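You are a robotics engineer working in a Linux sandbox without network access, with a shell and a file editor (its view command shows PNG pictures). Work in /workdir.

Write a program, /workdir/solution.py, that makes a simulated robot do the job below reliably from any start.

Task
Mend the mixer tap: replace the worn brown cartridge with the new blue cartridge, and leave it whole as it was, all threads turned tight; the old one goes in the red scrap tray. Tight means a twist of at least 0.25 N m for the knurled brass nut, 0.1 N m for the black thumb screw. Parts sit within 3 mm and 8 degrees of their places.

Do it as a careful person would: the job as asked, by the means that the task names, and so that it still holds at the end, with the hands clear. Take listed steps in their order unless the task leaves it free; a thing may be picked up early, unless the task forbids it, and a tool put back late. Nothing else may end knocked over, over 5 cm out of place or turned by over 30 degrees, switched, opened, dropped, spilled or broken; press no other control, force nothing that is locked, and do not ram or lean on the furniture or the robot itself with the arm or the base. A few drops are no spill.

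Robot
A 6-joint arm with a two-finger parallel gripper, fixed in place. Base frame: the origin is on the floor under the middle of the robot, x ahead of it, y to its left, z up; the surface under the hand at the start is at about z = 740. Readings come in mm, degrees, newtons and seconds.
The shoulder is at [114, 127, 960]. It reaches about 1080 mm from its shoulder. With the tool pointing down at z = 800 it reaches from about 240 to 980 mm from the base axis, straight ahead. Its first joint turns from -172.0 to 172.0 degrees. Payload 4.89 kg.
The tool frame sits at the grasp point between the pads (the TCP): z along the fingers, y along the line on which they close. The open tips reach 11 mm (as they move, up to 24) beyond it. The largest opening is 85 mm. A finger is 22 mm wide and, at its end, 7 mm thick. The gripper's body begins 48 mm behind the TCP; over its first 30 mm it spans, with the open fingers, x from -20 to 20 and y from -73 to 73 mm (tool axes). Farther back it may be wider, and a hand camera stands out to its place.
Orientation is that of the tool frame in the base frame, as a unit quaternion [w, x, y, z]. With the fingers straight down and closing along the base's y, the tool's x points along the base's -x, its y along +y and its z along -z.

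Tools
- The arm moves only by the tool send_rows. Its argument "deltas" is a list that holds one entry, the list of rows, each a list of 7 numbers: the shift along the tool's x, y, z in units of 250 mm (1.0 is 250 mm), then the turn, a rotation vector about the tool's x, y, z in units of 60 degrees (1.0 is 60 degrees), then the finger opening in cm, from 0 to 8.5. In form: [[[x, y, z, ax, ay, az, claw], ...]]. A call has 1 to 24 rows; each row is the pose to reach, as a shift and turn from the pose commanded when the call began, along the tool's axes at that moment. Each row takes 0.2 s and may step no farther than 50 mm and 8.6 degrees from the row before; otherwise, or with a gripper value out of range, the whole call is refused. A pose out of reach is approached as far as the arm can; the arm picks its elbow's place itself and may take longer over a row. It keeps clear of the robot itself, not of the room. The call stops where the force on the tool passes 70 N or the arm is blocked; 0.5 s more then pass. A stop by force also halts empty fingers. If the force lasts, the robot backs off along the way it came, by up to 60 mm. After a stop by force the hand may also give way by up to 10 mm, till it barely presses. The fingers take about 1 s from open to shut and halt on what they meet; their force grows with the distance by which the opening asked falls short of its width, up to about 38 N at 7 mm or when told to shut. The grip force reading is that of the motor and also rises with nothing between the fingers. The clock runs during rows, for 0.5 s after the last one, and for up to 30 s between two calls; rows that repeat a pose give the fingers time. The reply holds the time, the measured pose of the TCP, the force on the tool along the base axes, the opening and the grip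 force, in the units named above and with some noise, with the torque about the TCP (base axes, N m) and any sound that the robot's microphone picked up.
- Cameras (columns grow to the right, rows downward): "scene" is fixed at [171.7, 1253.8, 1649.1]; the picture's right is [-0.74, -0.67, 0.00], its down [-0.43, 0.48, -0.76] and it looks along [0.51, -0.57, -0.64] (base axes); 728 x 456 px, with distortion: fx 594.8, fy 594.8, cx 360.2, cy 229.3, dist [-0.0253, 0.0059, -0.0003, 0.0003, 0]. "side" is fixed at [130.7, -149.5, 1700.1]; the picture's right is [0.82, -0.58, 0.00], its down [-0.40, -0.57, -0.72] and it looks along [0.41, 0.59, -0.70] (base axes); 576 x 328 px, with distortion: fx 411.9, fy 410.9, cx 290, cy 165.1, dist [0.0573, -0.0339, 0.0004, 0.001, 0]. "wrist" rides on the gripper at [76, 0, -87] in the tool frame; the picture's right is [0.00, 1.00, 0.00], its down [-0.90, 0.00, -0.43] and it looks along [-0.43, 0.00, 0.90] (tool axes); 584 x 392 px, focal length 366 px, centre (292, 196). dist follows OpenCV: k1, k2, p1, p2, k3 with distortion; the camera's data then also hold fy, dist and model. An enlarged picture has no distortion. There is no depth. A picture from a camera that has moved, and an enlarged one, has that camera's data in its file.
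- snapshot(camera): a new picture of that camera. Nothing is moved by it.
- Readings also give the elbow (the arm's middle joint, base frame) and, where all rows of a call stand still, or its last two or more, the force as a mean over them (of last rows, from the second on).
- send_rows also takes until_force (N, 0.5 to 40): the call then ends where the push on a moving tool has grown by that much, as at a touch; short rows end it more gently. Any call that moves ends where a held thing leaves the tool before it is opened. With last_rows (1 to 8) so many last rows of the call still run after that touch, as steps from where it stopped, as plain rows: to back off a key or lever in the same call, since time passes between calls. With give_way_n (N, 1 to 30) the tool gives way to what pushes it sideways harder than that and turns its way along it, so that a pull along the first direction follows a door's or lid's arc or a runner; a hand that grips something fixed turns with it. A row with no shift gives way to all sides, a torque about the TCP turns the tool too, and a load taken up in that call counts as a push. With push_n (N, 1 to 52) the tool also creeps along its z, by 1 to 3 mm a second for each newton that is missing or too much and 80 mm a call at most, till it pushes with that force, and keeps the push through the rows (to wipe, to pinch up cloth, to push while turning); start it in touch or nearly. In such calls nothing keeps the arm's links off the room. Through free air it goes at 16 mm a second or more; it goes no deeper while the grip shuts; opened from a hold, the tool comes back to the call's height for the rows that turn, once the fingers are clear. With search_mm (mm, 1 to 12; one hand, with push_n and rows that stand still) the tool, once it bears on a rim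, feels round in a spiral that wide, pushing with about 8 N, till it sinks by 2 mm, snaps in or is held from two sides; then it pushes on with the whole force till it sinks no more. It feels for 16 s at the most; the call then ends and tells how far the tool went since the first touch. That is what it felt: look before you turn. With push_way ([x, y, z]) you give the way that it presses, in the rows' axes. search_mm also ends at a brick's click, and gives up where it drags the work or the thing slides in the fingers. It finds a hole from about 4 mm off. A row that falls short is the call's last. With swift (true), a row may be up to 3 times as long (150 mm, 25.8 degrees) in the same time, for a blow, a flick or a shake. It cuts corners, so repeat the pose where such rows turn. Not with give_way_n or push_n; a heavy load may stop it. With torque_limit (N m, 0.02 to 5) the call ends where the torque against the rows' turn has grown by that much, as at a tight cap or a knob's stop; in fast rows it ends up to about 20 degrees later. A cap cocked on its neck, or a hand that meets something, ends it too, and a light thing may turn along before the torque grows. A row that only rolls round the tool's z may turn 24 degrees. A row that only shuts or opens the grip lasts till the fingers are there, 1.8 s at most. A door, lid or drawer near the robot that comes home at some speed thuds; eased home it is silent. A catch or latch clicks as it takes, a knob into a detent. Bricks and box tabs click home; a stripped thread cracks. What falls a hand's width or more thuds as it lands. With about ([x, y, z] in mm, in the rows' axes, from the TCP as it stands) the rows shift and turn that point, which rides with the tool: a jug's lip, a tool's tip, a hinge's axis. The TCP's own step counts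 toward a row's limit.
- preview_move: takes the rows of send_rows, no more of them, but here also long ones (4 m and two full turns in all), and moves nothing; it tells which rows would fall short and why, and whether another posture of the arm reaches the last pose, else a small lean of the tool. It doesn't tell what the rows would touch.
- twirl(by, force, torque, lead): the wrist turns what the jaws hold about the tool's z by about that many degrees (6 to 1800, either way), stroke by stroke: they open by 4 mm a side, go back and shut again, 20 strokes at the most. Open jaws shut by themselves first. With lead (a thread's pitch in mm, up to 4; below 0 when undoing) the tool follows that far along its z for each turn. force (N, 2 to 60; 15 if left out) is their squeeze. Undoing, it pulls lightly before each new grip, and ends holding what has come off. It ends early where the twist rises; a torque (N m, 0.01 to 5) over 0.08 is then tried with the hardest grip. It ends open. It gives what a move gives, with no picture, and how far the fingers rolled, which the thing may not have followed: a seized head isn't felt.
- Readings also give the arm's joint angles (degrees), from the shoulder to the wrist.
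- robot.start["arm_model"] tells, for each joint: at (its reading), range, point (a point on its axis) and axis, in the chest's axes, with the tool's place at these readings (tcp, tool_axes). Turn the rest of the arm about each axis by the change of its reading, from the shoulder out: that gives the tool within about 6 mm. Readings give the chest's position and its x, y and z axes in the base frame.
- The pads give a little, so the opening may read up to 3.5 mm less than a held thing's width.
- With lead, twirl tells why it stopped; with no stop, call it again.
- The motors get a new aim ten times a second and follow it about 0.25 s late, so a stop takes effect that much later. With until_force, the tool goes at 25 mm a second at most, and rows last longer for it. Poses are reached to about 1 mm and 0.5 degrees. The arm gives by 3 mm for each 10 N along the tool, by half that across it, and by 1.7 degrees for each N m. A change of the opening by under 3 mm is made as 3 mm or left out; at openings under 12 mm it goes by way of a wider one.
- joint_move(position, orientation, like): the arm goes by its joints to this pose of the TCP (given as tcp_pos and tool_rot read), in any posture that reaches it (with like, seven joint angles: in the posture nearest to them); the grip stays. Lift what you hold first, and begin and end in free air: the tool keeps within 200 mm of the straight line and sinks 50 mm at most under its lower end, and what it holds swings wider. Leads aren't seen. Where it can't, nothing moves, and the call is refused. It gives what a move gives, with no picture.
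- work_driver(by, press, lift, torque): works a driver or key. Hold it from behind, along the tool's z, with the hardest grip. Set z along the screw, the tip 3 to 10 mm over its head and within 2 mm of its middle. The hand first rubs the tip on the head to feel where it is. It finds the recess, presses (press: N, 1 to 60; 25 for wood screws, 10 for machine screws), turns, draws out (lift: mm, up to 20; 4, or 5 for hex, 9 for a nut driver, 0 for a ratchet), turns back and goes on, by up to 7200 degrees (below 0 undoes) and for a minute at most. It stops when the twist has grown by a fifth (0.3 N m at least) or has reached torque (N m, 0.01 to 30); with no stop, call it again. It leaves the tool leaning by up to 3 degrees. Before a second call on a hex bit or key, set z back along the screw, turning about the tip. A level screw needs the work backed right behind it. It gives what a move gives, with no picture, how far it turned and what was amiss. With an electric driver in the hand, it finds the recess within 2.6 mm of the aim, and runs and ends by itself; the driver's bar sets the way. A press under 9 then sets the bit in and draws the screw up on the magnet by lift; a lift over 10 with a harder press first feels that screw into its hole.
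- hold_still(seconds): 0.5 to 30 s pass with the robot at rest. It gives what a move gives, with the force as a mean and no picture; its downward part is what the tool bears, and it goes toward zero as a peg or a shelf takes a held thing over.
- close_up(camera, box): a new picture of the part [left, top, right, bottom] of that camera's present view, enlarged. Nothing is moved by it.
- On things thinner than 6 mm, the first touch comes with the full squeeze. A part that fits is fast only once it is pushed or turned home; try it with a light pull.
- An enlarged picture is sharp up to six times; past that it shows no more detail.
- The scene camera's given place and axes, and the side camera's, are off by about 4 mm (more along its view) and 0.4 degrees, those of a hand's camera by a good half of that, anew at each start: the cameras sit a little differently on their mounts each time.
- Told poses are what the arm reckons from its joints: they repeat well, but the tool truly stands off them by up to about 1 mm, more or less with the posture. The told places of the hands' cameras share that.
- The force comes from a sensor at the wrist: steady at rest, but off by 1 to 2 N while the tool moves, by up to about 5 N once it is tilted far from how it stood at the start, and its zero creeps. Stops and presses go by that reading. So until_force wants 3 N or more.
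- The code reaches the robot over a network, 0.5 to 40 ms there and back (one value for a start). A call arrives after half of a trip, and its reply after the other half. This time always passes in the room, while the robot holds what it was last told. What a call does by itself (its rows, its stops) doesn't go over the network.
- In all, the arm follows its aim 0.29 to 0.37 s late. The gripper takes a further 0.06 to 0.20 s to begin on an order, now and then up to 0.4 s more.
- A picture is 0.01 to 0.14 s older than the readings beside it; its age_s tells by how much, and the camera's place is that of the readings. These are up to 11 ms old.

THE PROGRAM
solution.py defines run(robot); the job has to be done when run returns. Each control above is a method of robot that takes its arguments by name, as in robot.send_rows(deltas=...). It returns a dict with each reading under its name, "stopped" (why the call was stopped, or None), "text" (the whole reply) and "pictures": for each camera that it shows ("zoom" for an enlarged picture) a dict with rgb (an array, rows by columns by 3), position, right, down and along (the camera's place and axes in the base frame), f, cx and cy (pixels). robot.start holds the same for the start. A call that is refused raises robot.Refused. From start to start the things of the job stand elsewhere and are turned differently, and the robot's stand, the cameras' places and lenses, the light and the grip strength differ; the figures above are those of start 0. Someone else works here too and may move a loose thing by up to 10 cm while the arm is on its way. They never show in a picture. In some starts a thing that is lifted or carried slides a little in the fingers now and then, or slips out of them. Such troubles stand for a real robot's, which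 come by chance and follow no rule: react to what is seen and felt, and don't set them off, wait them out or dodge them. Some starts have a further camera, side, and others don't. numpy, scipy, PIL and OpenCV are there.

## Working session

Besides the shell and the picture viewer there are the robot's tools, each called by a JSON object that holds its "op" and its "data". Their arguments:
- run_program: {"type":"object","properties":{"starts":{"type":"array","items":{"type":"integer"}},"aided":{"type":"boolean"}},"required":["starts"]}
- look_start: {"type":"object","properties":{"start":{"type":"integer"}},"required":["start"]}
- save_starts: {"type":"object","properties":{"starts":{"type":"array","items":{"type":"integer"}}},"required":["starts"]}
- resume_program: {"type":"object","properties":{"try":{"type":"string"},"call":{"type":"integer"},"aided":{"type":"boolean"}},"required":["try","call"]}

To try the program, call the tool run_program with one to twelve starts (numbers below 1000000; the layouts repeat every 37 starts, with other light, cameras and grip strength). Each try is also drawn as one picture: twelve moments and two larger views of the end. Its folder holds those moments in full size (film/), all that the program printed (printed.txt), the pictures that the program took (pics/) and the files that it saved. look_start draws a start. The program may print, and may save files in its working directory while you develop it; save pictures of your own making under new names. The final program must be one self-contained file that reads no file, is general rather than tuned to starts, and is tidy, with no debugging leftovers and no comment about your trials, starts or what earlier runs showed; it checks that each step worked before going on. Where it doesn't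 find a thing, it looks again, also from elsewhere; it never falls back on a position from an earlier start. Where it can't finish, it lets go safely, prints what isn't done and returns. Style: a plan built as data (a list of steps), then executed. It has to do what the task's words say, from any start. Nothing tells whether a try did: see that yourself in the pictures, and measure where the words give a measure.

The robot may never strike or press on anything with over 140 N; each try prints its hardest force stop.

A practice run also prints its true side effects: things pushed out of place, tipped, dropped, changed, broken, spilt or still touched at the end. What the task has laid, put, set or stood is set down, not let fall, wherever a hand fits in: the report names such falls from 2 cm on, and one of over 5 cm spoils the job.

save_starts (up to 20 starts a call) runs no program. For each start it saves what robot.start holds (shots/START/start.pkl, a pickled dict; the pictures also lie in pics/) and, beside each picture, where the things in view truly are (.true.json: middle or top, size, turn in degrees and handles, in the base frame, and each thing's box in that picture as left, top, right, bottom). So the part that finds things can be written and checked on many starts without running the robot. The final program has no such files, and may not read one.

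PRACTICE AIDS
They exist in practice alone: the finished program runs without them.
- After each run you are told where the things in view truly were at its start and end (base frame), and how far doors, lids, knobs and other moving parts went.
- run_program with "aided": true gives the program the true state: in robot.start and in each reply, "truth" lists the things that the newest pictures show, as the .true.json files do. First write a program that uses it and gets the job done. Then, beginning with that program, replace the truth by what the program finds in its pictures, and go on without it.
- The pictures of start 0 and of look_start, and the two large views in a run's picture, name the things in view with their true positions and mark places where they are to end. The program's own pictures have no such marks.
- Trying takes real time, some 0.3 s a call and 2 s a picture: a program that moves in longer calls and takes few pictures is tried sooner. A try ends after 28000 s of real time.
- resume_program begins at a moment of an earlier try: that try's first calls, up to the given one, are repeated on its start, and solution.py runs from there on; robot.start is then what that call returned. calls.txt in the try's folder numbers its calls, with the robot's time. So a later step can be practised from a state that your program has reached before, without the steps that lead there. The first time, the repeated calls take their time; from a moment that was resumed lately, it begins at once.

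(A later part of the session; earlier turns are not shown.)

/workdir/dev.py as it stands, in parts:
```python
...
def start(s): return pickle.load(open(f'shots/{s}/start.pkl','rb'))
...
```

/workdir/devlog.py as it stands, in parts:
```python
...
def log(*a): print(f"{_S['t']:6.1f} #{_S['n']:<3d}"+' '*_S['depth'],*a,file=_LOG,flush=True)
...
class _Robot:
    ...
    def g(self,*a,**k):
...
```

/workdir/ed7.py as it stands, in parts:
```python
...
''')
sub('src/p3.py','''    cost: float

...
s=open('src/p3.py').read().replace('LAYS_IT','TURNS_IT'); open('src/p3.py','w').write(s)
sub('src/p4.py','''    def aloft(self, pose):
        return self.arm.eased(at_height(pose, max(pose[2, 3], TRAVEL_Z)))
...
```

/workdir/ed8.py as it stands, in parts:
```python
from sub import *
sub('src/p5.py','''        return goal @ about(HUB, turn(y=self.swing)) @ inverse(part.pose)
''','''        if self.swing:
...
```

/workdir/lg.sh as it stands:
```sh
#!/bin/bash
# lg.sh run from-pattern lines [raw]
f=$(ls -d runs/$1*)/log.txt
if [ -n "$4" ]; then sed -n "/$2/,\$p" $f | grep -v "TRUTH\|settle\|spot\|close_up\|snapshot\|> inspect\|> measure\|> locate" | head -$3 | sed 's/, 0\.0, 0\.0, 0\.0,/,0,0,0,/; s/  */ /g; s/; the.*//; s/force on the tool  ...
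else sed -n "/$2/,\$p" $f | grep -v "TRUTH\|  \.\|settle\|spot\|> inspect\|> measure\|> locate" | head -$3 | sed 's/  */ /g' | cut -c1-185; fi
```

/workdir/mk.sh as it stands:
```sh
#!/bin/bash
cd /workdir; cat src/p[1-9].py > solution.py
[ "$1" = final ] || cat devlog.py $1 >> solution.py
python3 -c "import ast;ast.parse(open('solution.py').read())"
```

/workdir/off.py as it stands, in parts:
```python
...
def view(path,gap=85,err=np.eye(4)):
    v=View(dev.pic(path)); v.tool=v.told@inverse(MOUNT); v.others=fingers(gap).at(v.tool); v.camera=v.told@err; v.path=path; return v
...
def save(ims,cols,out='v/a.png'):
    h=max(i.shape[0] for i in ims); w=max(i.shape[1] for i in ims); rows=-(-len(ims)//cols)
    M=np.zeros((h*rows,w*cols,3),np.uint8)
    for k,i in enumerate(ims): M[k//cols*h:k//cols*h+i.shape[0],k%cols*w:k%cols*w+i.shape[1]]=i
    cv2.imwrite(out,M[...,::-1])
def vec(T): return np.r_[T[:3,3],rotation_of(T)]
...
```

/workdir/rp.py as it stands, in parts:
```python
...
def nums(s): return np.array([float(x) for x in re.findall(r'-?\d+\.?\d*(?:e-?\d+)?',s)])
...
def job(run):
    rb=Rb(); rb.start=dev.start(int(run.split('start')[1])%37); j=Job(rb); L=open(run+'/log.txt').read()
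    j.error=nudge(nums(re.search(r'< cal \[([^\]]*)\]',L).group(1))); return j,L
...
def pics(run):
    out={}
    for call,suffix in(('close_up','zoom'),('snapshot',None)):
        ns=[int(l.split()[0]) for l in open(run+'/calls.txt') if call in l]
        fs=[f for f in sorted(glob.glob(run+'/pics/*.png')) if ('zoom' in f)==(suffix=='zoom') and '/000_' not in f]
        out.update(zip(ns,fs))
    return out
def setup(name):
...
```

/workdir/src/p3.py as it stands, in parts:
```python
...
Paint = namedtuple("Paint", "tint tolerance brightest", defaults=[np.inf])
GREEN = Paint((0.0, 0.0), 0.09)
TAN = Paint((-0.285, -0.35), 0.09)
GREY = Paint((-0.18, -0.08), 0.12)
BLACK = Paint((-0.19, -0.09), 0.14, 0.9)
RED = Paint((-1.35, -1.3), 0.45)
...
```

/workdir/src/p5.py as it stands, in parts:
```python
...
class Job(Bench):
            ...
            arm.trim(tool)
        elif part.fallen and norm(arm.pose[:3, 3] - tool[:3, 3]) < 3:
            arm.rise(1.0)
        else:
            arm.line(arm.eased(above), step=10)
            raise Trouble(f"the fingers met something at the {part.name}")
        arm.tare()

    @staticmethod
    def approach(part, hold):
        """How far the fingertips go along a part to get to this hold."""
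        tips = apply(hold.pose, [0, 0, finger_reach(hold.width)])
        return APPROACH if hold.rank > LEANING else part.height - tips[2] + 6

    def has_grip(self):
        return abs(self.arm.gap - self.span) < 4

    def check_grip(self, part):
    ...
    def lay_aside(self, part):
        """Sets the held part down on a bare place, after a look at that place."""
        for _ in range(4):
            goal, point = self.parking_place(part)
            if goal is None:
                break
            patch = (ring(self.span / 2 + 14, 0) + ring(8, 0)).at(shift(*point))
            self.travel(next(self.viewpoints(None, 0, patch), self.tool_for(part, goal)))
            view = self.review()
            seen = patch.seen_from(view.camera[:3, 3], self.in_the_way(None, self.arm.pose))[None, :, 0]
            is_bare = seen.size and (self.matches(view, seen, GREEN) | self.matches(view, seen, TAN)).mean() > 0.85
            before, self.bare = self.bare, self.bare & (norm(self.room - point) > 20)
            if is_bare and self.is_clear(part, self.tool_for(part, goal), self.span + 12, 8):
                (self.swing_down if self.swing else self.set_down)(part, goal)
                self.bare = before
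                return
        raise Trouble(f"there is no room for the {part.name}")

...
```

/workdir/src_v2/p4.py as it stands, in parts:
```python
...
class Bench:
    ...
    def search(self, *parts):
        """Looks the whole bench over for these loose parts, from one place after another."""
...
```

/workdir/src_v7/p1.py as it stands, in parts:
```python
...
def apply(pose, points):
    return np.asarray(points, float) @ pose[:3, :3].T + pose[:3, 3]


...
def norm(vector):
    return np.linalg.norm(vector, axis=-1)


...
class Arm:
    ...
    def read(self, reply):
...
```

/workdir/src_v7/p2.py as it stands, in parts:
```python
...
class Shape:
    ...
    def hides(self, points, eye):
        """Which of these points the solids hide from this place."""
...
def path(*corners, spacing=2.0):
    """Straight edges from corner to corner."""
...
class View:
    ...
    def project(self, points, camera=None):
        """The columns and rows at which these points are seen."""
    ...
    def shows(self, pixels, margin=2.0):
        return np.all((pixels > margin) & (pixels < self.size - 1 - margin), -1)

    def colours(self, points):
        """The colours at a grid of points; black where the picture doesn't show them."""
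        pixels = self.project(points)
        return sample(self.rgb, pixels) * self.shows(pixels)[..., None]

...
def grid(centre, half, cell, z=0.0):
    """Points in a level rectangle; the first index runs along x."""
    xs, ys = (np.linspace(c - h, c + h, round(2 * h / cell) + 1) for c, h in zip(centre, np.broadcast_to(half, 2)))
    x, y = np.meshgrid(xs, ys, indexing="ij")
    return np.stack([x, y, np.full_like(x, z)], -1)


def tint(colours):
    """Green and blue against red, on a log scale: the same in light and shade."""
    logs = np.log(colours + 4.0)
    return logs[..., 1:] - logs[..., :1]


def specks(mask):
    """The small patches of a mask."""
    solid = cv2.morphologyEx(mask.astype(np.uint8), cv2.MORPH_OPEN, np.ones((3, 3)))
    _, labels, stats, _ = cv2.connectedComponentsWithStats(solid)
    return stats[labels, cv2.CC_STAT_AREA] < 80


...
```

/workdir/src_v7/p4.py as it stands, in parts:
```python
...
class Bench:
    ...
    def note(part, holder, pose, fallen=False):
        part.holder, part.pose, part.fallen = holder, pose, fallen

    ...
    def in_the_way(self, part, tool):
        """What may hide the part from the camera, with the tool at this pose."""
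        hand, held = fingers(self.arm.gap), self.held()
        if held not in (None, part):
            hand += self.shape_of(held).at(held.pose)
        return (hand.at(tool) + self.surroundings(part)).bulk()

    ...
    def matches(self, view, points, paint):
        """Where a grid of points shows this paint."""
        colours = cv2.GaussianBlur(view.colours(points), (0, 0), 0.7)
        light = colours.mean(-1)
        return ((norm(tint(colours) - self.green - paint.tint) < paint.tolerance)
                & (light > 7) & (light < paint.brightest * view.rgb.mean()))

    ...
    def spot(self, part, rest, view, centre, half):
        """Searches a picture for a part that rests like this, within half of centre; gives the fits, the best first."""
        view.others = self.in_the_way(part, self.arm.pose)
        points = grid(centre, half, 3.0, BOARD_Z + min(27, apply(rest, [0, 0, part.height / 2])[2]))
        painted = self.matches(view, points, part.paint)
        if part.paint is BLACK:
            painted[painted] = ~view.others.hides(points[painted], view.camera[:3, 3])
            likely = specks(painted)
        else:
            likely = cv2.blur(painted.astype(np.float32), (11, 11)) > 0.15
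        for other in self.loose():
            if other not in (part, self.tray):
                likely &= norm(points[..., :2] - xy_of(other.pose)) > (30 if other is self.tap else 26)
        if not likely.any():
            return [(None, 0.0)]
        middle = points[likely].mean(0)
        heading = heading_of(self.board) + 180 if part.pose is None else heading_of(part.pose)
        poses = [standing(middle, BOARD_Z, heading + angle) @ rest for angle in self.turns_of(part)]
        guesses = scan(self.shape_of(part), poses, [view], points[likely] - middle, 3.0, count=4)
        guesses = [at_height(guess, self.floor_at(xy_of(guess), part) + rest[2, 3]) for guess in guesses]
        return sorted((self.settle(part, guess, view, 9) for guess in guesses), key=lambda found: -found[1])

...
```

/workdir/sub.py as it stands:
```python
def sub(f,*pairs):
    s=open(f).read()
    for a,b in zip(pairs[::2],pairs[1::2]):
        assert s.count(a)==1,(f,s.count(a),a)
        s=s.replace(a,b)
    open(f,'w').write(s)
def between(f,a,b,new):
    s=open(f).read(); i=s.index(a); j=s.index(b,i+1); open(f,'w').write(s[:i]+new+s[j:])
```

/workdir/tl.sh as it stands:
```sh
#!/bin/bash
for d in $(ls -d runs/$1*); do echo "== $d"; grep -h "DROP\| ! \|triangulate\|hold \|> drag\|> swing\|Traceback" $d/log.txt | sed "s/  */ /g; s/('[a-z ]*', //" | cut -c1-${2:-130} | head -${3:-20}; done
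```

```bash
cd /workdir && sed -i "s/^_INJ=.*/_INJ=dict(p=0.3,most=1,torque=False,salt=3,only=['lever'],plan=(0,1,2,9,10,12))/" inject.py && ./mk.sh inject.py && python3 undef.py; cp -r src src_v8
```

```text
undefined set()
attrs set()
unused {'run', '__add__'} set()
long []
```

{"op": "run_program", "data": {"starts": [71,72,73,74,75,76], "aided": true}}

```text
start 71: the program ran to its end; ended at 195 s after 119 calls; force stops 0; side effects: none; picture: runs/031_start71/film.png
truly, at the start (base frame, mm): mixer tap middle [710.0, 407.0, 794.0], turned -70.0 degrees; blue cartridge middle [743.0, 175.0, 778.0], turned -24.0 degrees; tap lever middle [704.0, 405.0, 879.0], turned -70.0 degrees; chrome cover middle [739.0, 418.0, 845.0], turned -70.0 degrees; black thumb screw middle [739.0, 418.0, 884.0], turned -70.0 degrees; scrap top [701.0, 86.0, 753.0], turned -90.0 degrees; red scrap tray middle [701.0, 86.0, 760.0], turned -90.0 degrees
truly, at the end (base frame, mm): mixer tap middle [710.0, 408.0, 794.0], turned -70.0 degrees; blue cartridge middle [743.0, 175.0, 778.0], turned -24.0 degrees; tap lever middle [774.0, 298.0, 757.0], turned -71.0 degrees; chrome cover middle [739.0, 418.0, 845.0], turned -70.0 degrees; black thumb screw middle [769.0, 346.0, 758.0], turned -157.0 degrees; worn brown cartridge middle [737.0, 418.0, 850.0], turned -70.0 degrees; scrap top [701.0, 87.0, 753.0], turned -90.0 degrees; green work board middle [747.0, 331.0, 754.0], turned -90.0 degrees; red scrap tray middle [701.0, 87.0, 760.0], turned -90.0 degrees
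Could not take off the lever, with the screw in it: forced drop of the lever.
Could not take off the lever, with the screw in it: there is no room for the lever.
Could not take off the lever, with the screw in it: there is no room for the lever.
Could not take off the lever, with the screw in it: there is no room for the lever.
Could not take off the lever, with the screw in it: there is no room for the lever.
Could not take off the lever, with the screw in it: there is no room for the lever.
Could not take off the lever, with the screw in it: there is no room for the lever.
Could not take off the lever, with the screw in it: there is no room for the lever.
Not done: take off the lever, with the screw in it; put on the lever; turn the thumb screw tight; take the hand clear.

start 72: the program ran to its end; ended at 1821 s after 1228 calls; force stops 0; side effects: none; picture: runs/031_start72/film.png
truly, at the start (base frame, mm): mixer tap middle [751.0, 439.0, 794.0], turned -63.0 degrees; blue cartridge middle [752.0, 313.0, 778.0], turned -157.0 degrees; tap lever middle [745.0, 436.0, 879.0], turned -63.0 degrees; chrome cover middle [778.0, 453.0, 845.0], turned -63.0 degrees; black thumb screw middle [778.0, 453.0, 884.0], turned -63.0 degrees; scrap top [747.0, 168.0, 753.0], turned -77.0 degrees; red scrap tray middle [747.0, 168.0, 760.0], turned -77.0 degrees; green work board middle [734.0, 417.0, 754.0], turned -77.0 degrees
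truly, at the end (base frame, mm): mixer tap middle [751.0, 439.0, 794.0], turned -63.0 degrees; blue cartridge middle [753.0, 313.0, 778.0], turned -157.0 degrees; tap lever middle [745.0, 436.0, 876.0], turned -63.0 degrees; chrome cover middle [778.0, 453.0, 845.0], turned -63.0 degrees; black thumb screw middle [712.0, 558.0, 757.0], turned -27.0 degrees; scrap top [747.0, 168.0, 753.0], turned -77.0 degrees; green work board middle [734.0, 417.0, 754.0], turned -77.0 degrees; red scrap tray middle [747.0, 168.0, 760.0], turned -77.0 degrees
Could not take off the lever, with the screw in it: forced drop of the lever.
Could not put on the lever: the fingers met something at the lever.
Could not turn the thumb screw tight: the hand gets no good hold on the thumb screw.
Could not turn the thumb screw tight: the hand gets no good hold on the thumb screw.
Could not turn the thumb screw tight: the hand gets no good hold on the thumb screw.
Could not turn the thumb screw tight: the hand gets no good hold on the thumb screw.
Could not turn the thumb screw tight: the hand gets no good hold on the thumb screw.
Could not turn the thumb screw tight: the hand gets no good hold on the thumb screw.
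Could not turn the thumb screw tight: there is no room for the thumb screw.
Could not turn the thumb screw tight: there is no room for the thumb screw.
Not done: turn the thumb screw tight; take the hand clear.

start 73: the program ran to its end; ended at 338 s after 239 calls; force stops 0; side effects: none; picture: runs/031_start73/film.png
truly, at the start (base frame, mm): mixer tap middle [686.0, 502.0, 794.0], turned -97.0 degrees; blue cartridge middle [795.0, 370.0, 778.0], turned 0.0 degrees; tap lever middle [680.0, 502.0, 879.0], turned -97.0 degrees; chrome cover middle [716.0, 498.0, 845.0], turned -97.0 degrees; black thumb screw middle [716.0, 498.0, 884.0], turned -97.0 degrees; scrap top [667.0, 322.0, 753.0], turned 28.0 degrees; red scrap tray middle [667.0, 322.0, 760.0], turned 28.0 degrees
truly, at the end (base frame, mm): mixer tap middle [686.0, 502.0, 794.0], turned -97.0 degrees; blue cartridge middle [795.0, 370.0, 778.0], turned 0.0 degrees; tap lever middle [680.0, 502.0, 876.0], turned -97.0 degrees; chrome cover middle [716.0, 498.0, 845.0], turned -97.0 degrees; black thumb screw middle [963.0, 633.0, 751.0], turned 115.0 degrees; worn brown cartridge middle [715.0, 498.0, 850.0], turned -97.0 degrees; scrap top [667.0, 322.0, 753.0], turned 28.0 degrees; red scrap tray middle [667.0, 322.0, 760.0], turned 28.0 degrees; green work board middle [750.0, 425.0, 754.0], turned -90.0 degrees
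Could not take off the lever, with the screw in it: forced drop of the lever.
Could not turn the thumb screw tight: the thumb screw is nowhere to be seen.
Could not turn the thumb screw tight: the thumb screw is nowhere to be seen.
Not done: turn the thumb screw tight; take the hand clear.

start 74: the program ran to its end; ended at 344 s after 225 calls; force stops 0; side effects: none; picture: runs/031_start74/film.png
truly, at the start (base frame, mm): mixer tap middle [616.0, 542.0, 794.0], turned -61.0 degrees; blue cartridge middle [647.0, 378.0, 778.0], turned -24.0 degrees; tap lever middle [610.0, 539.0, 879.0], turned -61.0 degrees; chrome cover middle [642.0, 557.0, 845.0], turned -61.0 degrees; black thumb screw middle [642.0, 557.0, 884.0], turned -61.0 degrees; scrap top [641.0, 226.0, 753.0], turned 17.0 degrees; red scrap tray middle [641.0, 226.0, 760.0], turned 17.0 degrees; green work board middle [662.0, 458.0, 754.0], turned -85.0 degrees
truly, at the end (base frame, mm): mixer tap middle [616.0, 542.0, 794.0], turned -61.0 degrees; blue cartridge middle [647.0, 378.0, 778.0], turned -24.0 degrees; tap lever middle [610.0, 539.0, 876.0], turned -61.0 degrees; chrome cover middle [642.0, 557.0, 845.0], turned -61.0 degrees; black thumb screw middle [816.0, 449.0, 749.0], turned -138.0 degrees; scrap top [641.0, 226.0, 753.0], turned 17.0 degrees; green work board middle [662.0, 458.0, 754.0], turned -85.0 degrees; red scrap tray middle [641.0, 226.0, 760.0], turned 17.0 degrees
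Could not take off the lever, with the screw in it: forced drop of the lever.
Could not turn the thumb screw tight: the fingers met something at the thumb screw.
Could not turn the thumb screw tight: the fingers met something at the thumb screw.
Could not turn the thumb screw tight: the fingers met something at the thumb screw.
Could not turn the thumb screw tight: the fingers met something at the thumb screw.
Could not turn the thumb screw tight: the fingers met something at the thumb screw.
Could not turn the thumb screw tight: the fingers met something at the thumb screw.
Could not turn the thumb screw tight: the fingers met something at the thumb screw.
Could not turn the thumb screw tight: the fingers met something at the thumb screw.
Not done: turn the thumb screw tight; take the hand clear.

start 75: the program ran to its end; ended at 189 s after 120 calls; force stops 0; side effects: none; picture: runs/031_start75/film.png
truly, at the start (base frame, mm): mixer tap middle [752.0, 416.0, 794.0], turned -33.0 degrees; blue cartridge middle [753.0, 253.0, 778.0], turned 113.0 degrees; tap lever middle [749.0, 411.0, 879.0], turned -33.0 degrees; chrome cover middle [769.0, 442.0, 845.0], turned -33.0 degrees; black thumb screw middle [769.0, 442.0, 884.0], turned -33.0 degrees; scrap top [734.0, 169.0, 753.0], turned -80.0 degrees; red scrap tray middle [734.0, 169.0, 760.0], turned -80.0 degrees
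truly, at the end (base frame, mm): mixer tap middle [752.0, 416.0, 794.0], turned -33.0 degrees; blue cartridge middle [753.0, 253.0, 778.0], turned 113.0 degrees; tap lever middle [653.0, 488.0, 757.0], turned -34.0 degrees; chrome cover middle [769.0, 441.0, 845.0], turned -33.0 degrees; black thumb screw middle [671.0, 515.0, 772.0], turned 178.0 degrees; worn brown cartridge middle [768.0, 440.0, 850.0], turned -33.0 degrees; scrap top [734.0, 169.0, 753.0], turned -80.0 degrees; green work board middle [736.0, 418.0, 754.0], turned -80.0 degrees; red scrap tray middle [734.0, 169.0, 760.0], turned -80.0 degrees
Could not take off the lever, with the screw in it: forced drop of the lever.
Could not take off the lever, with the screw in it: there is no room for the lever.
Could not take off the lever, with the screw in it: there is no room for the lever.
Could not take off the lever, with the screw in it: there is no room for the lever.
Could not take off the lever, with the screw in it: there is no room for the lever.
Could not take off the lever, with the screw in it: there is no room for the lever.
Could not take off the lever, with the screw in it: there is no room for the lever.
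Could not take off the lever, with the screw in it: there is no room for the lever.
Not done: take off the lever, with the screw in it; put on the lever; turn the thumb screw tight; take the hand clear.

start 76: the program ran to its end; ended at 538 s after 239 calls; force stops 0; side effects: none; picture: runs/031_start76/film.png
truly, at the start (base frame, mm): mixer tap middle [730.0, 403.0, 794.0], turned -106.0 degrees; blue cartridge middle [691.0, 274.0, 778.0], turned 78.0 degrees; tap lever middle [724.0, 405.0, 879.0], turned -106.0 degrees; chrome cover middle [760.0, 395.0, 845.0], turned -106.0 degrees; black thumb screw middle [760.0, 395.0, 884.0], turned -106.0 degrees; scrap top [671.0, 180.0, 753.0], turned -89.0 degrees
truly, at the end (base frame, mm): mixer tap middle [730.0, 403.0, 794.0], turned -106.0 degrees; blue cartridge middle [691.0, 274.0, 778.0], turned 78.0 degrees; tap lever middle [724.0, 405.0, 876.0], turned -106.0 degrees; chrome cover middle [760.0, 395.0, 845.0], turned -106.0 degrees; black thumb screw middle [648.0, 501.0, 760.0], turned 138.0 degrees; scrap top [671.0, 180.0, 753.0], turned -89.0 degrees; green work board middle [713.0, 426.0, 754.0], turned -89.0 degrees; red scrap tray middle [671.0, 180.0, 760.0], turned -89.0 degrees
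Could not take off the lever, with the screw in it: forced drop of the lever.
Could not turn the thumb screw tight: the fingers met something at the thumb screw.
Could not turn the thumb screw tight: the fingers met something at the thumb screw.
Could not turn the thumb screw tight: there is no room for the thumb screw.
Could not turn the thumb screw tight: there is no room for the thumb screw.
Could not turn the thumb screw tight: there is no room for the thumb screw.
Could not turn the thumb screw tight: there is no room for the thumb screw.
Could not turn the thumb screw tight: there is no room for the thumb screw.
Could not turn the thumb screw tight: there is no room for the thumb screw.
Not done: turn the thumb screw tight; take the hand clear.
```

```bash
cd /workdir; for s in 71 75; do ./lg.sh 031_start$s "DROP" 22; echo; done; ./tl.sh 031_start72 150 30;  ./tl.sh 031_start74 150 12; ./tl.sh 031_start76 150 14
```

```text
 97.2 #66 DROP lever 0 4
 100.1 #68 ! lift forced drop of the lever [('tap lever', [703.0, 406.0, 856.0], -70.0, 52, 68)]
 100.1 #68 > recover
 102.9 #70 > seek lever
 102.9 #70 > gauge lever
 103.9 #73 < measure True s0.62 tap at [738.58 418.75 749. ] h-159.4 lean0.0 | err[0.78 0.3 0. ] 0.6 tilt0
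 103.9 #74 < gauge False s0.44 lever at [738.58 418.75 864. ] h-159.4 lean0.0 rel[ 0. 0. 115. 0. 0. 0.] | err[ 1.42 -0.09 22.5 ] 0.6 tilt52
 103.9 #74 > gauge lever
 107.6 #78 < measure True s0.60 tap at [738.33 419.01 749. ] h-160.0 lean0.0 | err[0.42 0.86 0. ] -0.0 tilt0
 107.6 #79 < gauge False s0.38 lever at [738.33 419.01 864. ] h-160.0 lean0.0 rel[ 0. 0. 115. 0. 0. 0.] | err[ 1.03 0.54 22.5 ] -0.0 tilt52
 107.6 #79 > survey lever tap
 118.7 #89 triangulate 3 [738.36 418.57 891.5 ] [734.67 417.73 875.58] h-160 tilt53
 118.7 #89 < survey True s0.29 lever at [734.67 417.73 875.58] h-159.9 lean52.6 FALLEN rel[ 3.87 -0.04 126.58 0.29 52.55 -0.04] | err[-0.01 0.22 -0.58] 0.1 tilt52
 118.7 #89 < seek None s0.29 lever at [734.67 417.73 875.58] h-159.9 lean52.6 FALLEN rel[ 3.87 -0.04 126.58 0.29 52.55 -0.04] | err[-0.01 0.22 -0.58] 0.1 tilt52
 118.7 #89 > take lever
 138.4 #93 < measure True s0.80 tap at [738.46 419. 749. ] h-160.1 lean0.0 | err[0.53 0.91 0. ] -0.1 tilt0
 138.4 #93 hold lever (2, 32, 14, 7, 140)
 138.4 #93 > surround lever
 147.2 #99 > lift lever
 154.1 #104 < inspect True s0.80 lever at [739.64 420.71 973.08] h-160.3 lean52.0 FALLEN rel[ -7.07 -0.76 -21.17 -0.64 59.58 0.21] | err[-0.25 0.19 0.27] -0.3 tilt52
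 154.1 #104 > lay_aside lever
 154.1 #104 ! lay_aside there is no room for the lever [('tap lever', [708.0, 409.0, 953.0], -70.0, 52, 104)]

 90.4 #63 DROP lever 0 4
 93.3 #65 ! lift forced drop of the lever [('tap lever', [749.0, 411.0, 856.0], -34.0, 52, 65)]
 93.3 #65 > recover
 96.7 #68 > seek lever
 96.7 #68 > gauge lever
 98.5 #71 < measure True s0.57 tap at [768. 440.89 749. ] h-123.2 lean0.0 | err[-0.25 0.03 0. ] -0.2 tilt0
 98.5 #72 < gauge False s0.43 lever at [768. 440.89 864. ] h-123.2 lean0.0 rel[ 0. 0. 115. 0. 0. 0.] | err[-0.98 -0.66 22.5 ] 0.8 tilt52
 98.5 #72 > gauge lever
 102.0 #76 < measure True s0.60 tap at [768.35 441.01 749. ] h-122.9 lean0.0 | err[0.2 0.08 0. ] 0.1 tilt0
 102.0 #77 < gauge False s0.45 lever at [768.35 441.01 864. ] h-122.9 lean0.0 rel[ 0. 0. 115. 0. 0. 0.] | err[-0.5 -0.63 22.5 ] 1.1 tilt52
 102.0 #77 > survey lever tap
 112.2 #87 triangulate 3 [767.88 440.64 891.5 ] [767.28 438.74 875.26] h-124 tilt53
 112.2 #87 < survey True s0.23 lever at [767.28 438.74 875.26] h-124.3 lean52.5 FALLEN rel[ 2.49 0.33 126.26 0.43 52.53 -1.14] | err[-0.66 -0.16 -0.89] -0.3 tilt52
 112.2 #87 < seek None s0.23 lever at [767.28 438.74 875.26] h-124.3 lean52.5 FALLEN rel[ 2.49 0.33 126.26 0.43 52.53 -1.14] | err[-0.66 -0.16 -0.89] -0.3 tilt52
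 112.2 #87 > take lever
 130.5 #91 < measure True s0.74 tap at [768.35 440.93 749. ] h-122.8 lean0.0 | err[ 0.26 -0.03 0. ] 0.2 tilt0
 130.5 #91 hold lever (2, 32, 14, 7, 140)
 130.5 #91 > surround lever
 141.7 #100 > lift lever
 148.3 #105 < inspect True s0.88 lever at [770.41 443.33 972.44] h-123.3 lean51.5 FALLEN rel[ -6.82 0.12 -21.02 0.05 59.25 0.8 ] | err[-0.31 -1.16 -0.07] -0.3 tilt52
 148.3 #105 > lay_aside lever
 148.3 #105 ! lay_aside there is no room for the lever [('tap lever', [752.0, 416.0, 953.0], -33.0, 52, 105)]

== runs/031_start72
 81.6 #57 hold lever (0, 32, 14, 0, 0)
 91.0 #65 DROP lever 0 5
 94.9 #67 ! lay_aside forced drop of the lever [[659.0, 510.0, 757.0], -10.0, 16, 67)]
 112.2 #81 triangulate 3 [663.7 544.61 768.3 ] [665.1 549.23 752.82] h-100 tilt17
 133.4 #85 hold lever (0, 32, 14, 16, 0)
 141.7 #91 ! surround the fingers met something at the lever [[659.0, 510.0, 757.0], -10.0, 16, 91)]
 150.5 #97 hold lever (0, 32, 14, 16, 2)
 184.1 #125 hold lever (0, 32, 14, 16, 0)
 235.4 #169 triangulate 3 [637.28 565.47 758. ] [637.37 576.47 757.29] h99 tilt88
 243.4 #173 hold thumb screw (3, 18, 14, 2, 210)
 281.4 #199 hold thumb screw (2, 18, 14, 45, 148)
 319.8 #223 hold thumb screw (2, 18, 14, 45, 148)
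 358.6 #247 hold thumb screw (2, 18, 14, 45, 148)
 397.2 #271 hold thumb screw (2, 18, 14, 45, 148)
 435.3 #295 hold thumb screw (2, 18, 14, 8, 140)
 471.1 #317 ! offer the hand gets no good hold on the thumb screw [[711.0, 558.0, 757.0], -29.0, 53, 317)]
 473.1 #321 hold thumb screw (2, 18, 14, 8, 140)
 509.8 #346 hold thumb screw (2, 18, 14, 8, 140)
 548.8 #374 hold thumb screw (2, 18, 14, 8, 140)
 584.2 #398 hold thumb screw (2, 18, 14, 8, 140)
 620.1 #422 hold thumb screw (2, 18, 14, 8, 140)
 655.9 #446 hold thumb screw (2, 18, 14, 8, 140)
 690.6 #467 ! offer the hand gets no good hold on the thumb screw [[711.0, 558.0, 757.0], -30.0, 53, 467)]
 692.6 #471 hold thumb screw (2, 18, 14, 8, 140)
 728.6 #495 hold thumb screw (2, 18, 14, 8, 140)
 767.9 #523 hold thumb screw (2, 18, 14, 8, 140)
 807.1 #551 hold thumb screw (2, 18, 14, 8, 140)
 846.1 #579 hold thumb screw (2, 18, 14, 8, 140)
 885.6 #607 hold thumb screw (2, 18, 14, 8, 140)
 920.6 #628 ! offer the hand gets no good hold on the thumb screw [[713.0, 558.0, 757.0], -31.0, 53, 628)]
== runs/031_start74
 83.8 #57 hold lever (0, 32, 14, 0, 0)
 94.6 #66 DROP lever 2 8
 99.0 #68 ! lay_aside forced drop of the lever [[736.0, 487.0, 757.0], -70.0, 16, 68)]
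 116.0 #81 triangulate 3 [768.57 498.9 753.77] [773.17 500.81 752.54] h-160 tilt16
 136.9 #85 hold lever (0, 32, 14, 16, 0)
 188.3 #130 triangulate 3 [817.35 445.4 751. ] [809.06 457.49 746.47] h131 tilt88
 196.5 #134 hold thumb screw (3, 18, 14, 2, 214)
 205.9 #140 ! surround the fingers met something at the thumb screw [[816.0, 449.0, 749.0], -138.0, 90, 140)]
 215.1 #146 hold thumb screw (3, 18, 14, 2, 214)
 224.6 #152 ! surround the fingers met something at the thumb screw [[816.0, 449.0, 749.0], -138.0, 90, 152)]
 234.1 #158 hold thumb screw (3, 22, 14, 2, 234)
 242.1 #163 ! surround the fingers met something at the thumb screw [[816.0, 449.0, 749.0], -138.0, 90, 163)]
== runs/031_start76
 89.1 #61 hold lever (0, 32, 14, 0, 0)
 102.3 #71 DROP lever 0 5
 105.5 #73 ! set_down forced drop of the lever [[777.0, 492.0, 762.0], -58.0, 4, 73)]
 123.4 #86 triangulate 3 [805.45 508.97 768.3 ] [808.31 510.76 750.73] h-149 tilt4
 143.5 #90 hold lever (2, 32, 14, 4, 140)
 182.2 #116 hold lever (0, 32, 14, 16, 0)
 244.2 #173 triangulate 3 [759.67 394.37 896. ] False
 260.7 #184 triangulate 3 [858.76 429.35 751. ] [859.47 430.44 762.84] h140 tilt177
 268.8 #188 hold thumb screw (4, 18, 14, 3, 280)
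 278.4 #194 ! surround the fingers met something at the thumb screw [[859.0, 432.0, 751.0], 135.0, 180, 194)]
 286.8 #199 hold thumb screw (4, 18, 14, 3, 280)
 297.3 #205 ! surround the fingers met something at the thumb screw [[859.0, 432.0, 751.0], 135.0, 180, 205)]
 307.1 #211 hold thumb screw (4, 18, 14, 3, 284)
 329.5 #224 ! lay_aside there is no room for the thumb screw [[863.0, 433.0, 910.0], 135.0, 174, 224)]
```

```bash
cd /workdir && ./lg.sh 031_start73 "> seek thumb" 16; grep "spot thumb" runs/031_start73/log.txt | sed 's/  */ /g' | head -16; python3 - <<'E'
exec(open('rp.py').read())
run='runs/031_start73'; P=pics(run); j,L=job(run)
ims=[]
for n in sorted(P):
    if n>125 and 'wrist' in P[n]:
        v=view(P[n],err=j.error); p=v.project(np.array([963,633,751.]))
        if v.shows(p) and len(ims)<6:
            im=np.ascontiguousarray(v.data['rgb']).copy(); cv2.circle(im,(int(p[0]),int(p[1])),14,(255,0,255),1); ims.append(im); print(n,p,v.tool[:3,3])
save(ims,2)
E
```

```text
 189.1 #126 > seek thumb screw
 191.6 #128 > gauge thumb screw
 193.8 #131 < measure True s0.61 tap at [715.8 497.82 749. ] h172.8 lean0.0 | err[ 0.33 -0.47 0. ] -0.2 tilt0
 193.8 #132 < gauge False s0.34 thumb screw at [715.8 497.82 873. ] h172.8 lean0.0 rel[0. 0. 9. 0. 0. 0.] | err[-247.2 -135.18 133. ] 147.8 tilt180
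 193.8 #132 > gauge thumb screw
 197.5 #136 < measure True s0.62 tap at [715.89 497.67 749. ] h172.5 lean0.0 | err[ 0.44 -0.46 0. ] -0.5 tilt0
 197.5 #137 < gauge False s0.26 thumb screw at [715.89 497.67 873. ] h172.5 lean0.0 rel[0. 0. 9. 0. 0. 0.] | err[-247.11 -135.33 133. ] 147.5 tilt180
 197.5 #137 > survey thumb screw lever
 208.3 #147 triangulate 3 [716.17 497.83 896. ] False
 208.3 #147 < survey False s0.38 
 215.4 #149 > survey thumb screw
 216.6 #150 < survey False s0.00 
 223.2 #156 > survey thumb screw
 224.8 #157 < survey False s0.52 
 227.5 #159 > survey thumb screw
 237.6 #168 triangulate 3 [754.99 606.63 757.22] False
 191.6 #128 spot thumb screw None share 0.00
 191.6 #128 spot thumb screw None share 0.00
 191.6 #128 spot thumb screw None share 0.00
 215.4 #149 spot thumb screw [969.47 757.33 749. ] share 0.82
 215.4 #149 spot thumb screw [959.28 760.09 762. ] share 0.55
 215.4 #149 spot thumb screw [968.6 771.45 741.6 ] share 0.00
 220.3 #153 spot thumb screw None share 0.00
 220.3 #153 spot thumb screw None share 0.00
 220.3 #153 spot thumb screw None share 0.00
 223.2 #156 spot thumb screw [940.98 723.92 749. ] share 0.49
 223.2 #156 spot thumb screw [928.23 721.48 762. ] share 0.38
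 223.2 #156 spot thumb screw [940.52 729.75 741.6 ] share 0.67
 227.5 #159 spot thumb screw [746.34 606.47 758. ] share 0.35
 227.5 #159 spot thumb screw [721.93 587.4 771. ] share 0.15
 227.5 #159 spot thumb screw [755.63 597.87 750.6 ] share 0.79
 247.2 #172 spot thumb screw [912.79 722.25 749. ] share 0.48
128 [298.82 320.49] [ 607.33  616.82 1100.31]
130 [292.71 386.39] [716.25 496.93 929.78]
141 [294.65 387.38] [716.54 496.47 930.26]
144 [557.34 278.15] [715.74 496.62 930.38]
147 [ 27.84 286.19] [716.92 497.1  930.13]
156 [293.4  353.55] [ 535.48  627.16 1100.18]
```

View /workdir/v/a.png

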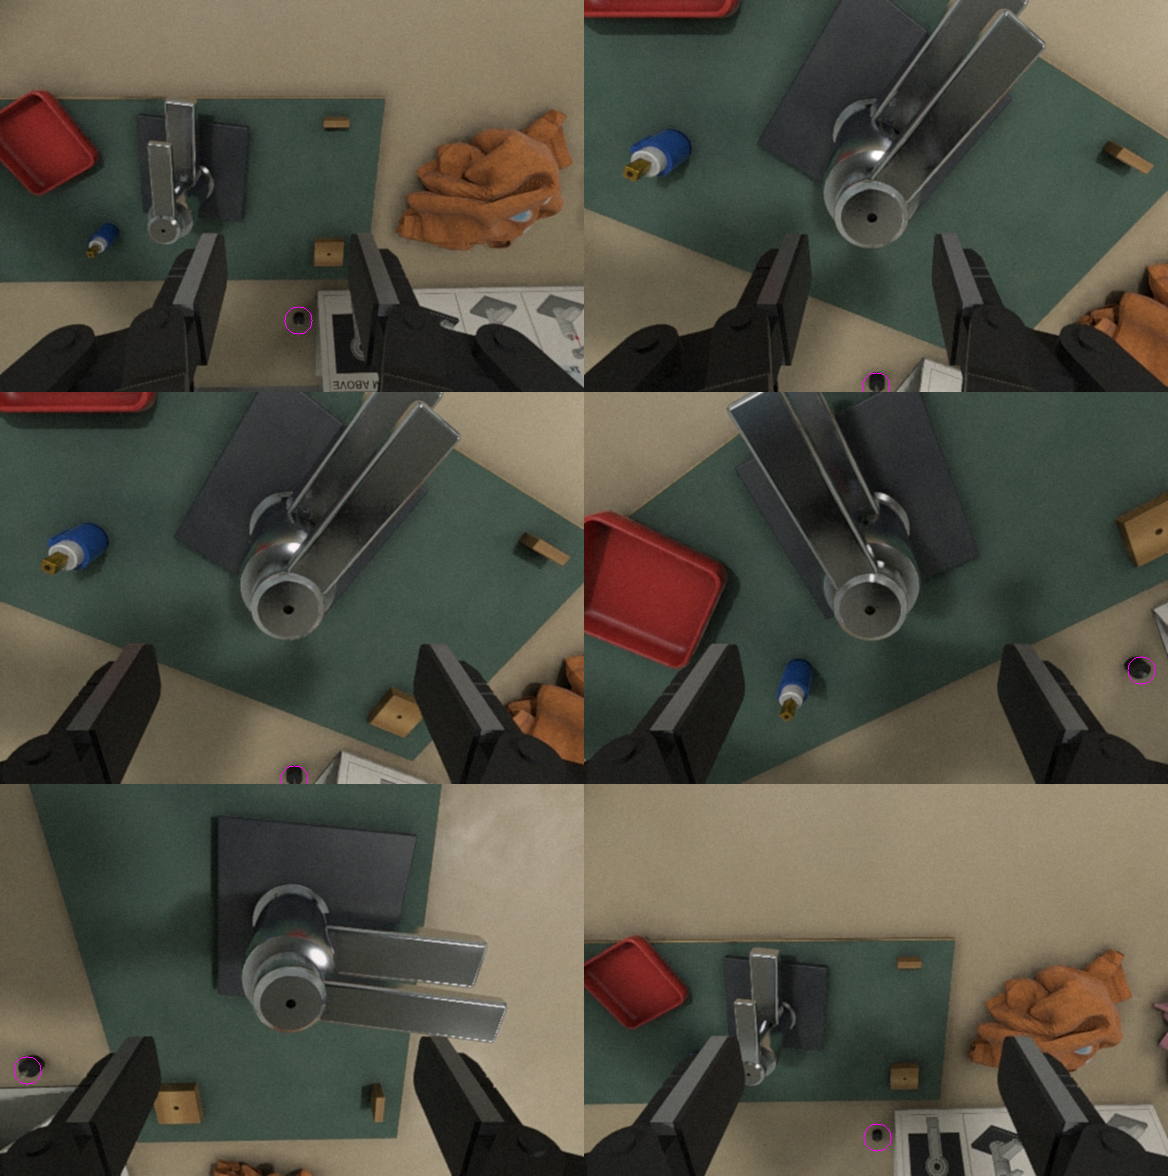

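```bash
cd /workdir && cat > t13.py <<'E'
exec(open('rp.py').read())
j,L,P=setup('031_start73'); s=j.parts['screw']; j.note(s,None,None)
print(vec(j.board))
for n in (128,149,153,156,159,172):
    if n not in P: continue
    v=view(P[n],err=j.error); j.arm.pose=v.tool
    for gap in (44,85):
        j.arm.gap=gap; v.others=j.in_the_way(s,v.tool)
        pts=grid((963,633),12,3.0,758); c=cv2.GaussianBlur(v.colours(pts),(0,0),.7)
        print(n,gap,'paint',j.matches(v,pts,BLACK).sum(),'hidden',v.others.hides(pts.reshape(-1,3),v.camera[:3,3]).sum(),(tint(c)-j.green)[3:6,4].round(2).tolist(),c[4,4].round(),v.rgb.mean().round())
E
python3 t13.py
```

```text
[745.72 428.18 749.     0.     0.    -0.32]
128 44 paint 8 hidden 0 [[-0.25, -0.23999999463558197], [-0.25, -0.25999999046325684], [-0.25999999046325684, -0.2800000011920929]] [49. 47. 41.] 80.0
128 85 paint 8 hidden 0 [[-0.25, -0.23999999463558197], [-0.25, -0.25999999046325684], [-0.25999999046325684, -0.2800000011920929]] [49. 47. 41.] 80.0
149 44 paint 0 hidden 0 [[-0.20999999344348907, -0.07999999821186066], [-0.20999999344348907, -0.07999999821186066], [-0.20999999344348907, -0.07999999821186066]] [0. 0. 0.] 110.0
149 85 paint 0 hidden 0 [[-0.20999999344348907, -0.07999999821186066], [-0.20999999344348907, -0.07999999821186066], [-0.20999999344348907, -0.07999999821186066]] [0. 0. 0.] 110.0
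153 44 paint 10 hidden 0 [[-0.20000000298023224, -0.07000000029802322], [-0.20999999344348907, -0.07999999821186066], [-0.20999999344348907, -0.07999999821186066]] [0. 0. 0.] 89.0
153 85 paint 10 hidden 0 [[-0.20000000298023224, -0.07000000029802322], [-0.20999999344348907, -0.07999999821186066], [-0.20999999344348907, -0.07999999821186066]] [0. 0. 0.] 89.0
156 44 paint 6 hidden 0 [[-0.25, -0.28999999165534973], [-0.27000001072883606, -0.3199999928474426], [-0.2800000011920929, -0.3400000035762787]] [73. 68. 56.] 94.0
156 85 paint 6 hidden 0 [[-0.25, -0.28999999165534973], [-0.27000001072883606, -0.3199999928474426], [-0.2800000011920929, -0.3400000035762787]] [73. 68. 56.] 94.0
159 44 paint 81 hidden 81 [[-0.2199999988079071, -0.1599999964237213], [-0.2199999988079071, -0.14000000059604645], [-0.23000000417232513, -0.12999999523162842]] [38. 37. 35.] 99.0
159 85 paint 81 hidden 81 [[-0.2199999988079071, -0.1599999964237213], [-0.2199999988079071, -0.14000000059604645], [-0.23000000417232513, -0.12999999523162842]] [38. 37. 35.] 99.0
172 44 paint 9 hidden 0 [[-0.23999999463558197, -0.23999999463558197], [-0.25, -0.27000001072883606], [-0.27000001072883606, -0.30000001192092896]] [63. 60. 51.] 89.0
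172 85 paint 9 hidden 0 [[-0.23999999463558197, -0.23999999463558197], [-0.25, -0.27000001072883606], [-0.27000001072883606, -0.30000001192092896]] [63. 60. 51.] 89.0
```

```bash
cd /workdir && cat > t14.py <<'E'
exec(open('rp.py').read())
import sys,pickle,os
cases=[]
for run in sorted(glob.glob('runs/02[5-8]*')+glob.glob('runs/031*')):
    L=open(run+'/log.txt').read() if os.path.exists(run+'/log.txt') else ''
    m=re.search(r'#(\d+) +> seek thumb screw',L)
    if not m: continue
    n0=int(m[1]); tr=[x for x in re.finditer(r'#(\d+) +TRUTH black thumb screw .*-> \[([^\]]*)\] \S+ (\S+)',L) if int(x[1])<n0+25]
    if not tr: continue
    p=nums(tr[-1][2])
    if not 735<p[2]<790: continue
    j,L,P=setup(run[5:]); s=j.parts['screw']; j.note(s,None,None); out=[]
    for n in sorted(P):
        if n0<n<n0+60 and 'wrist' in P[n] and len(out)<2:
            v=view(P[n],err=j.error); j.arm.pose=v.tool; j.arm.gap=85
            if v.tool[2,3]>1090 and v.shows(v.project(p),8) and not j.in_the_way(s,v.tool).hides(p[None],v.camera[:3,3])[0]:
                leads=j.leads(s,v); k=[i for i,l in enumerate(leads) if norm(apply(l,[0,0,11])[:2]-p[:2])<22]
                out.append((n,k[0] if k else None,len(leads)))
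    print(run,p,tr[-1][3],out,flush=True)
E
time python3 t14.py
```

```text
runs/026_start51 [519. 441. 748.] 53 [(108, 0, 4)]
runs/026_start55 [915. 321. 749.] 90 []
runs/026_start60 [757. 623. 758.] 90 [(91, None, 0), (114, 2, 3)]
runs/026_start61 [719. 521. 758.] 90 [(129, 0, 1)]
runs/027_start51 [599. 149. 750.] 98 [(182, 0, 2)]
runs/027_start62 [947. 533. 751.] 180 [(178, None, 0), (190, 0, 2)]
runs/028_start55 [1138.  384.  741.] 100 [(131, None, 2), (157, None, 1)]
runs/031_start72 [635. 566. 766.] 90 []
runs/031_start73 [963. 633. 751.] 180 [(128, None, 5), (156, None, 2)]
runs/031_start74 [816. 449. 749.] 90 [(120, 1, 4)]
runs/031_start76 [859. 432. 751.] 180 [(154, None, 1), (175, 0, 2)]
real	0m47.433s
user	0m42.268s
sys	0m4.335s
```

```bash
cd /workdir && python3 - <<'E'
from sub import *
sub('src/p3.py','BLACK = Paint((-0.19, -0.09), 0.14, 0.9)','BLACK = Paint((-0.2, -0.15), 0.19, 0.9)')
sub('src/p4.py','''            painted[painted] = ~view.others.hides(points[painted], view.camera[:3, 3])
''','''            light = view.colours(points).mean(-1).astype(np.uint8)
            painted &= light < 0.75 * cv2.medianBlur(light, 17)
            painted[painted] = ~view.others.hides(points[painted], view.camera[:3, 3])
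''')
E
time python3 t14.py
```

```text
runs/026_start51 [519. 441. 748.] 53 [(108, 0, 6)]
runs/026_start55 [915. 321. 749.] 90 []
runs/026_start60 [757. 623. 758.] 90 [(91, 2, 5), (114, 1, 4)]
runs/026_start61 [719. 521. 758.] 90 [(129, None, 6)]
runs/027_start51 [599. 149. 750.] 98 [(182, 0, 1)]
runs/027_start62 [947. 533. 751.] 180 [(178, 0, 1), (190, 0, 1)]
runs/028_start55 [1138.  384.  741.] 100 [(131, None, 3), (157, None, 0)]
runs/031_start72 [635. 566. 766.] 90 []
runs/031_start73 [963. 633. 751.] 180 [(128, 1, 7), (156, 0, 5)]
runs/031_start74 [816. 449. 749.] 90 [(120, 1, 3)]
runs/031_start76 [859. 432. 751.] 180 [(154, 3, 4), (175, 0, 5)]
real	0m51.515s
user	0m44.240s
sys	0m4.429s
```

```bash
cd /workdir && sed -i 's/light < 0.75 \* cv2/light < 0.62 * cv2/' src/p4.py && python3 t14.py; python3 - <<'E'
exec(open('rp.py').read())
ims=[]
for name,n,p in (('026_start61',129,(719,521,758)),('031_start76',154,(859,432,751)),('026_start60',91,(757,623,758)),('031_start74',120,(816,449,749))):
    j,L,P=setup(name); s=j.parts['screw']; j.note(s,None,None); v=view(P[n],err=j.error); j.arm.pose=v.tool; j.arm.gap=85
    im=np.ascontiguousarray(v.data['rgb']).copy(); q=v.project(np.array(p,float)); cv2.circle(im,(int(q[0]),int(q[1])),16,(255,0,255),1)
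    for i,l in enumerate(j.leads(s,v)):
        q=v.project(apply(l,[0,0,11])); cv2.putText(im,str(i),(int(q[0])+8,int(q[1])),0,.45,(255,255,0),1); cv2.circle(im,(int(q[0]),int(q[1])),9,(255,255,0),1)
    ims.append(im)
save(ims,2)
E
```

```text
runs/026_start51 [519. 441. 748.] 53 [(108, 0, 5)]
runs/026_start55 [915. 321. 749.] 90 []
runs/026_start60 [757. 623. 758.] 90 [(91, None, 5), (114, None, 2)]
runs/026_start61 [719. 521. 758.] 90 [(129, None, 4)]
runs/027_start51 [599. 149. 750.] 98 [(182, 0, 1)]
runs/027_start62 [947. 533. 751.] 180 [(178, 0, 1), (190, 0, 4)]
runs/028_start55 [1138.  384.  741.] 100 [(131, None, 6), (157, None, 0)]
runs/031_start72 [635. 566. 766.] 90 []
runs/031_start73 [963. 633. 751.] 180 [(128, 0, 7), (156, 0, 5)]
runs/031_start74 [816. 449. 749.] 90 [(120, 2, 5)]
runs/031_start76 [859. 432. 751.] 180 [(154, 2, 5), (175, 0, 4)]
```

View /workdir/v/a.png

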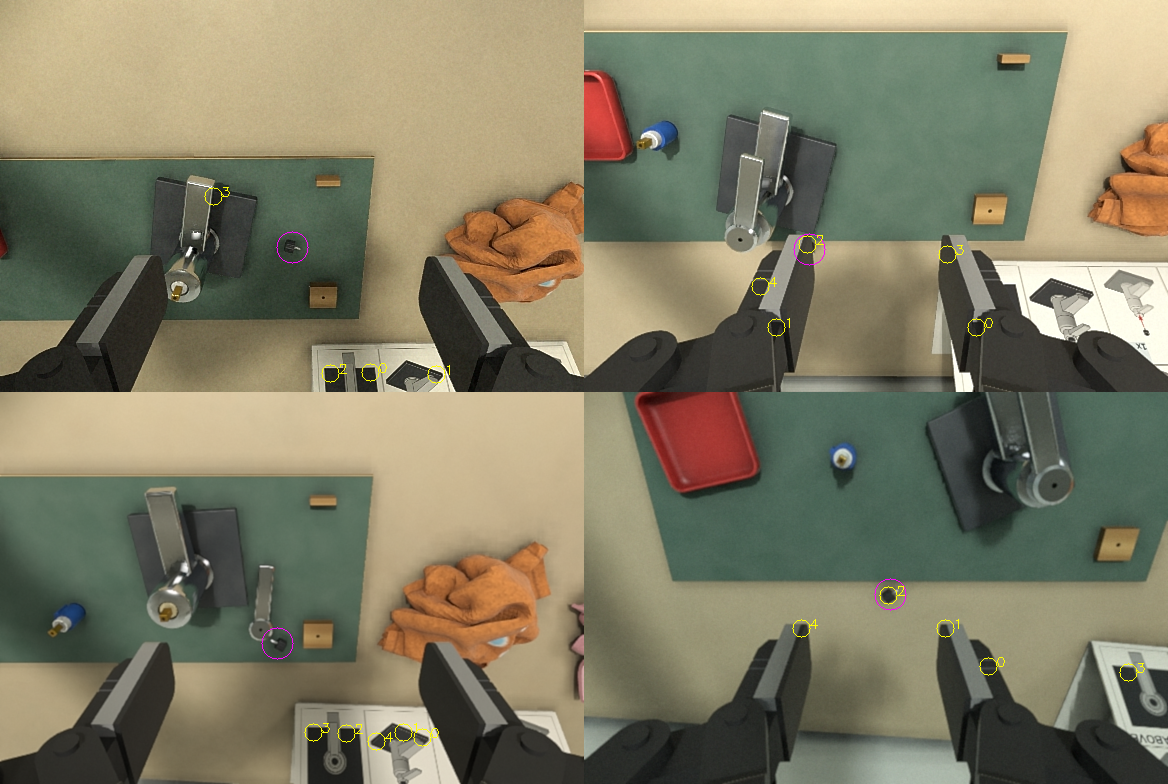

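```bash
cd /workdir && python3 - <<'E'
from sub import *
sub('src/p3.py','BLACK = Paint((-0.2, -0.15), 0.19, 0.9)','BLACK = Paint((-0.2, -0.12), 0.16, 0.9)')
between('src/p4.py','        if part.paint is BLACK:','        else:','''        if part.paint is BLACK:
            light, ground = view.colours(points).mean(-1).astype(np.uint8), self.shows_ground(view, points)
            painted |= ~ground & (light > 7) & (light < 0.7 * cv2.medianBlur(light, 17))
            painted[painted] = ~view.others.hides(points[painted], view.camera[:3, 3])
            likely = specks(painted) & (cv2.blur(ground.astype(np.float32), (17, 17)) > 0.3)
''')
sub('src/p4.py','''    @staticmethod
    def in_sight(''','''    def shows_ground(self, view, points):
        """Where a grid of points shows the bare board or table."""
        return self.matches(view, points, GREEN) | self.matches(view, points, TAN)

    @staticmethod
    def in_sight(''')
sub('src/p5.py','''is_bare = seen.size and (self.matches(view, seen, GREEN) | self.matches(view, seen, TAN)).mean() > 0.85''','''is_bare = seen.size and self.shows_ground(view, seen).mean() > 0.85''')
sub('t14.py','j.arm.gap=85','j.arm.gap=float(re.findall(r" g([\\d.]+)",L[:re.search(r"#%d "%n,L).start()])[-1])')
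E
python3 t14.py
```

```text
runs/026_start51 [519. 441. 748.] 53 [(108, 0, 3)]
runs/026_start55 [915. 321. 749.] 90 []
runs/026_start60 [757. 623. 758.] 90 [(91, None, 0), (114, 0, 1)]
runs/026_start61 [719. 521. 758.] 90 [(129, 0, 1)]
runs/027_start51 [599. 149. 750.] 98 [(182, 0, 1)]
runs/027_start62 [947. 533. 751.] 180 [(178, 0, 1), (190, 0, 2)]
runs/028_start55 [1138.  384.  741.] 100 [(157, None, 1), (186, None, 3)]
runs/031_start72 [635. 566. 766.] 90 []
runs/031_start73 [963. 633. 751.] 180 [(128, 0, 1), (156, 1, 3)]
runs/031_start74 [816. 449. 749.] 90 [(120, 0, 2)]
runs/031_start76 [859. 432. 751.] 180 [(175, 0, 1)]
```

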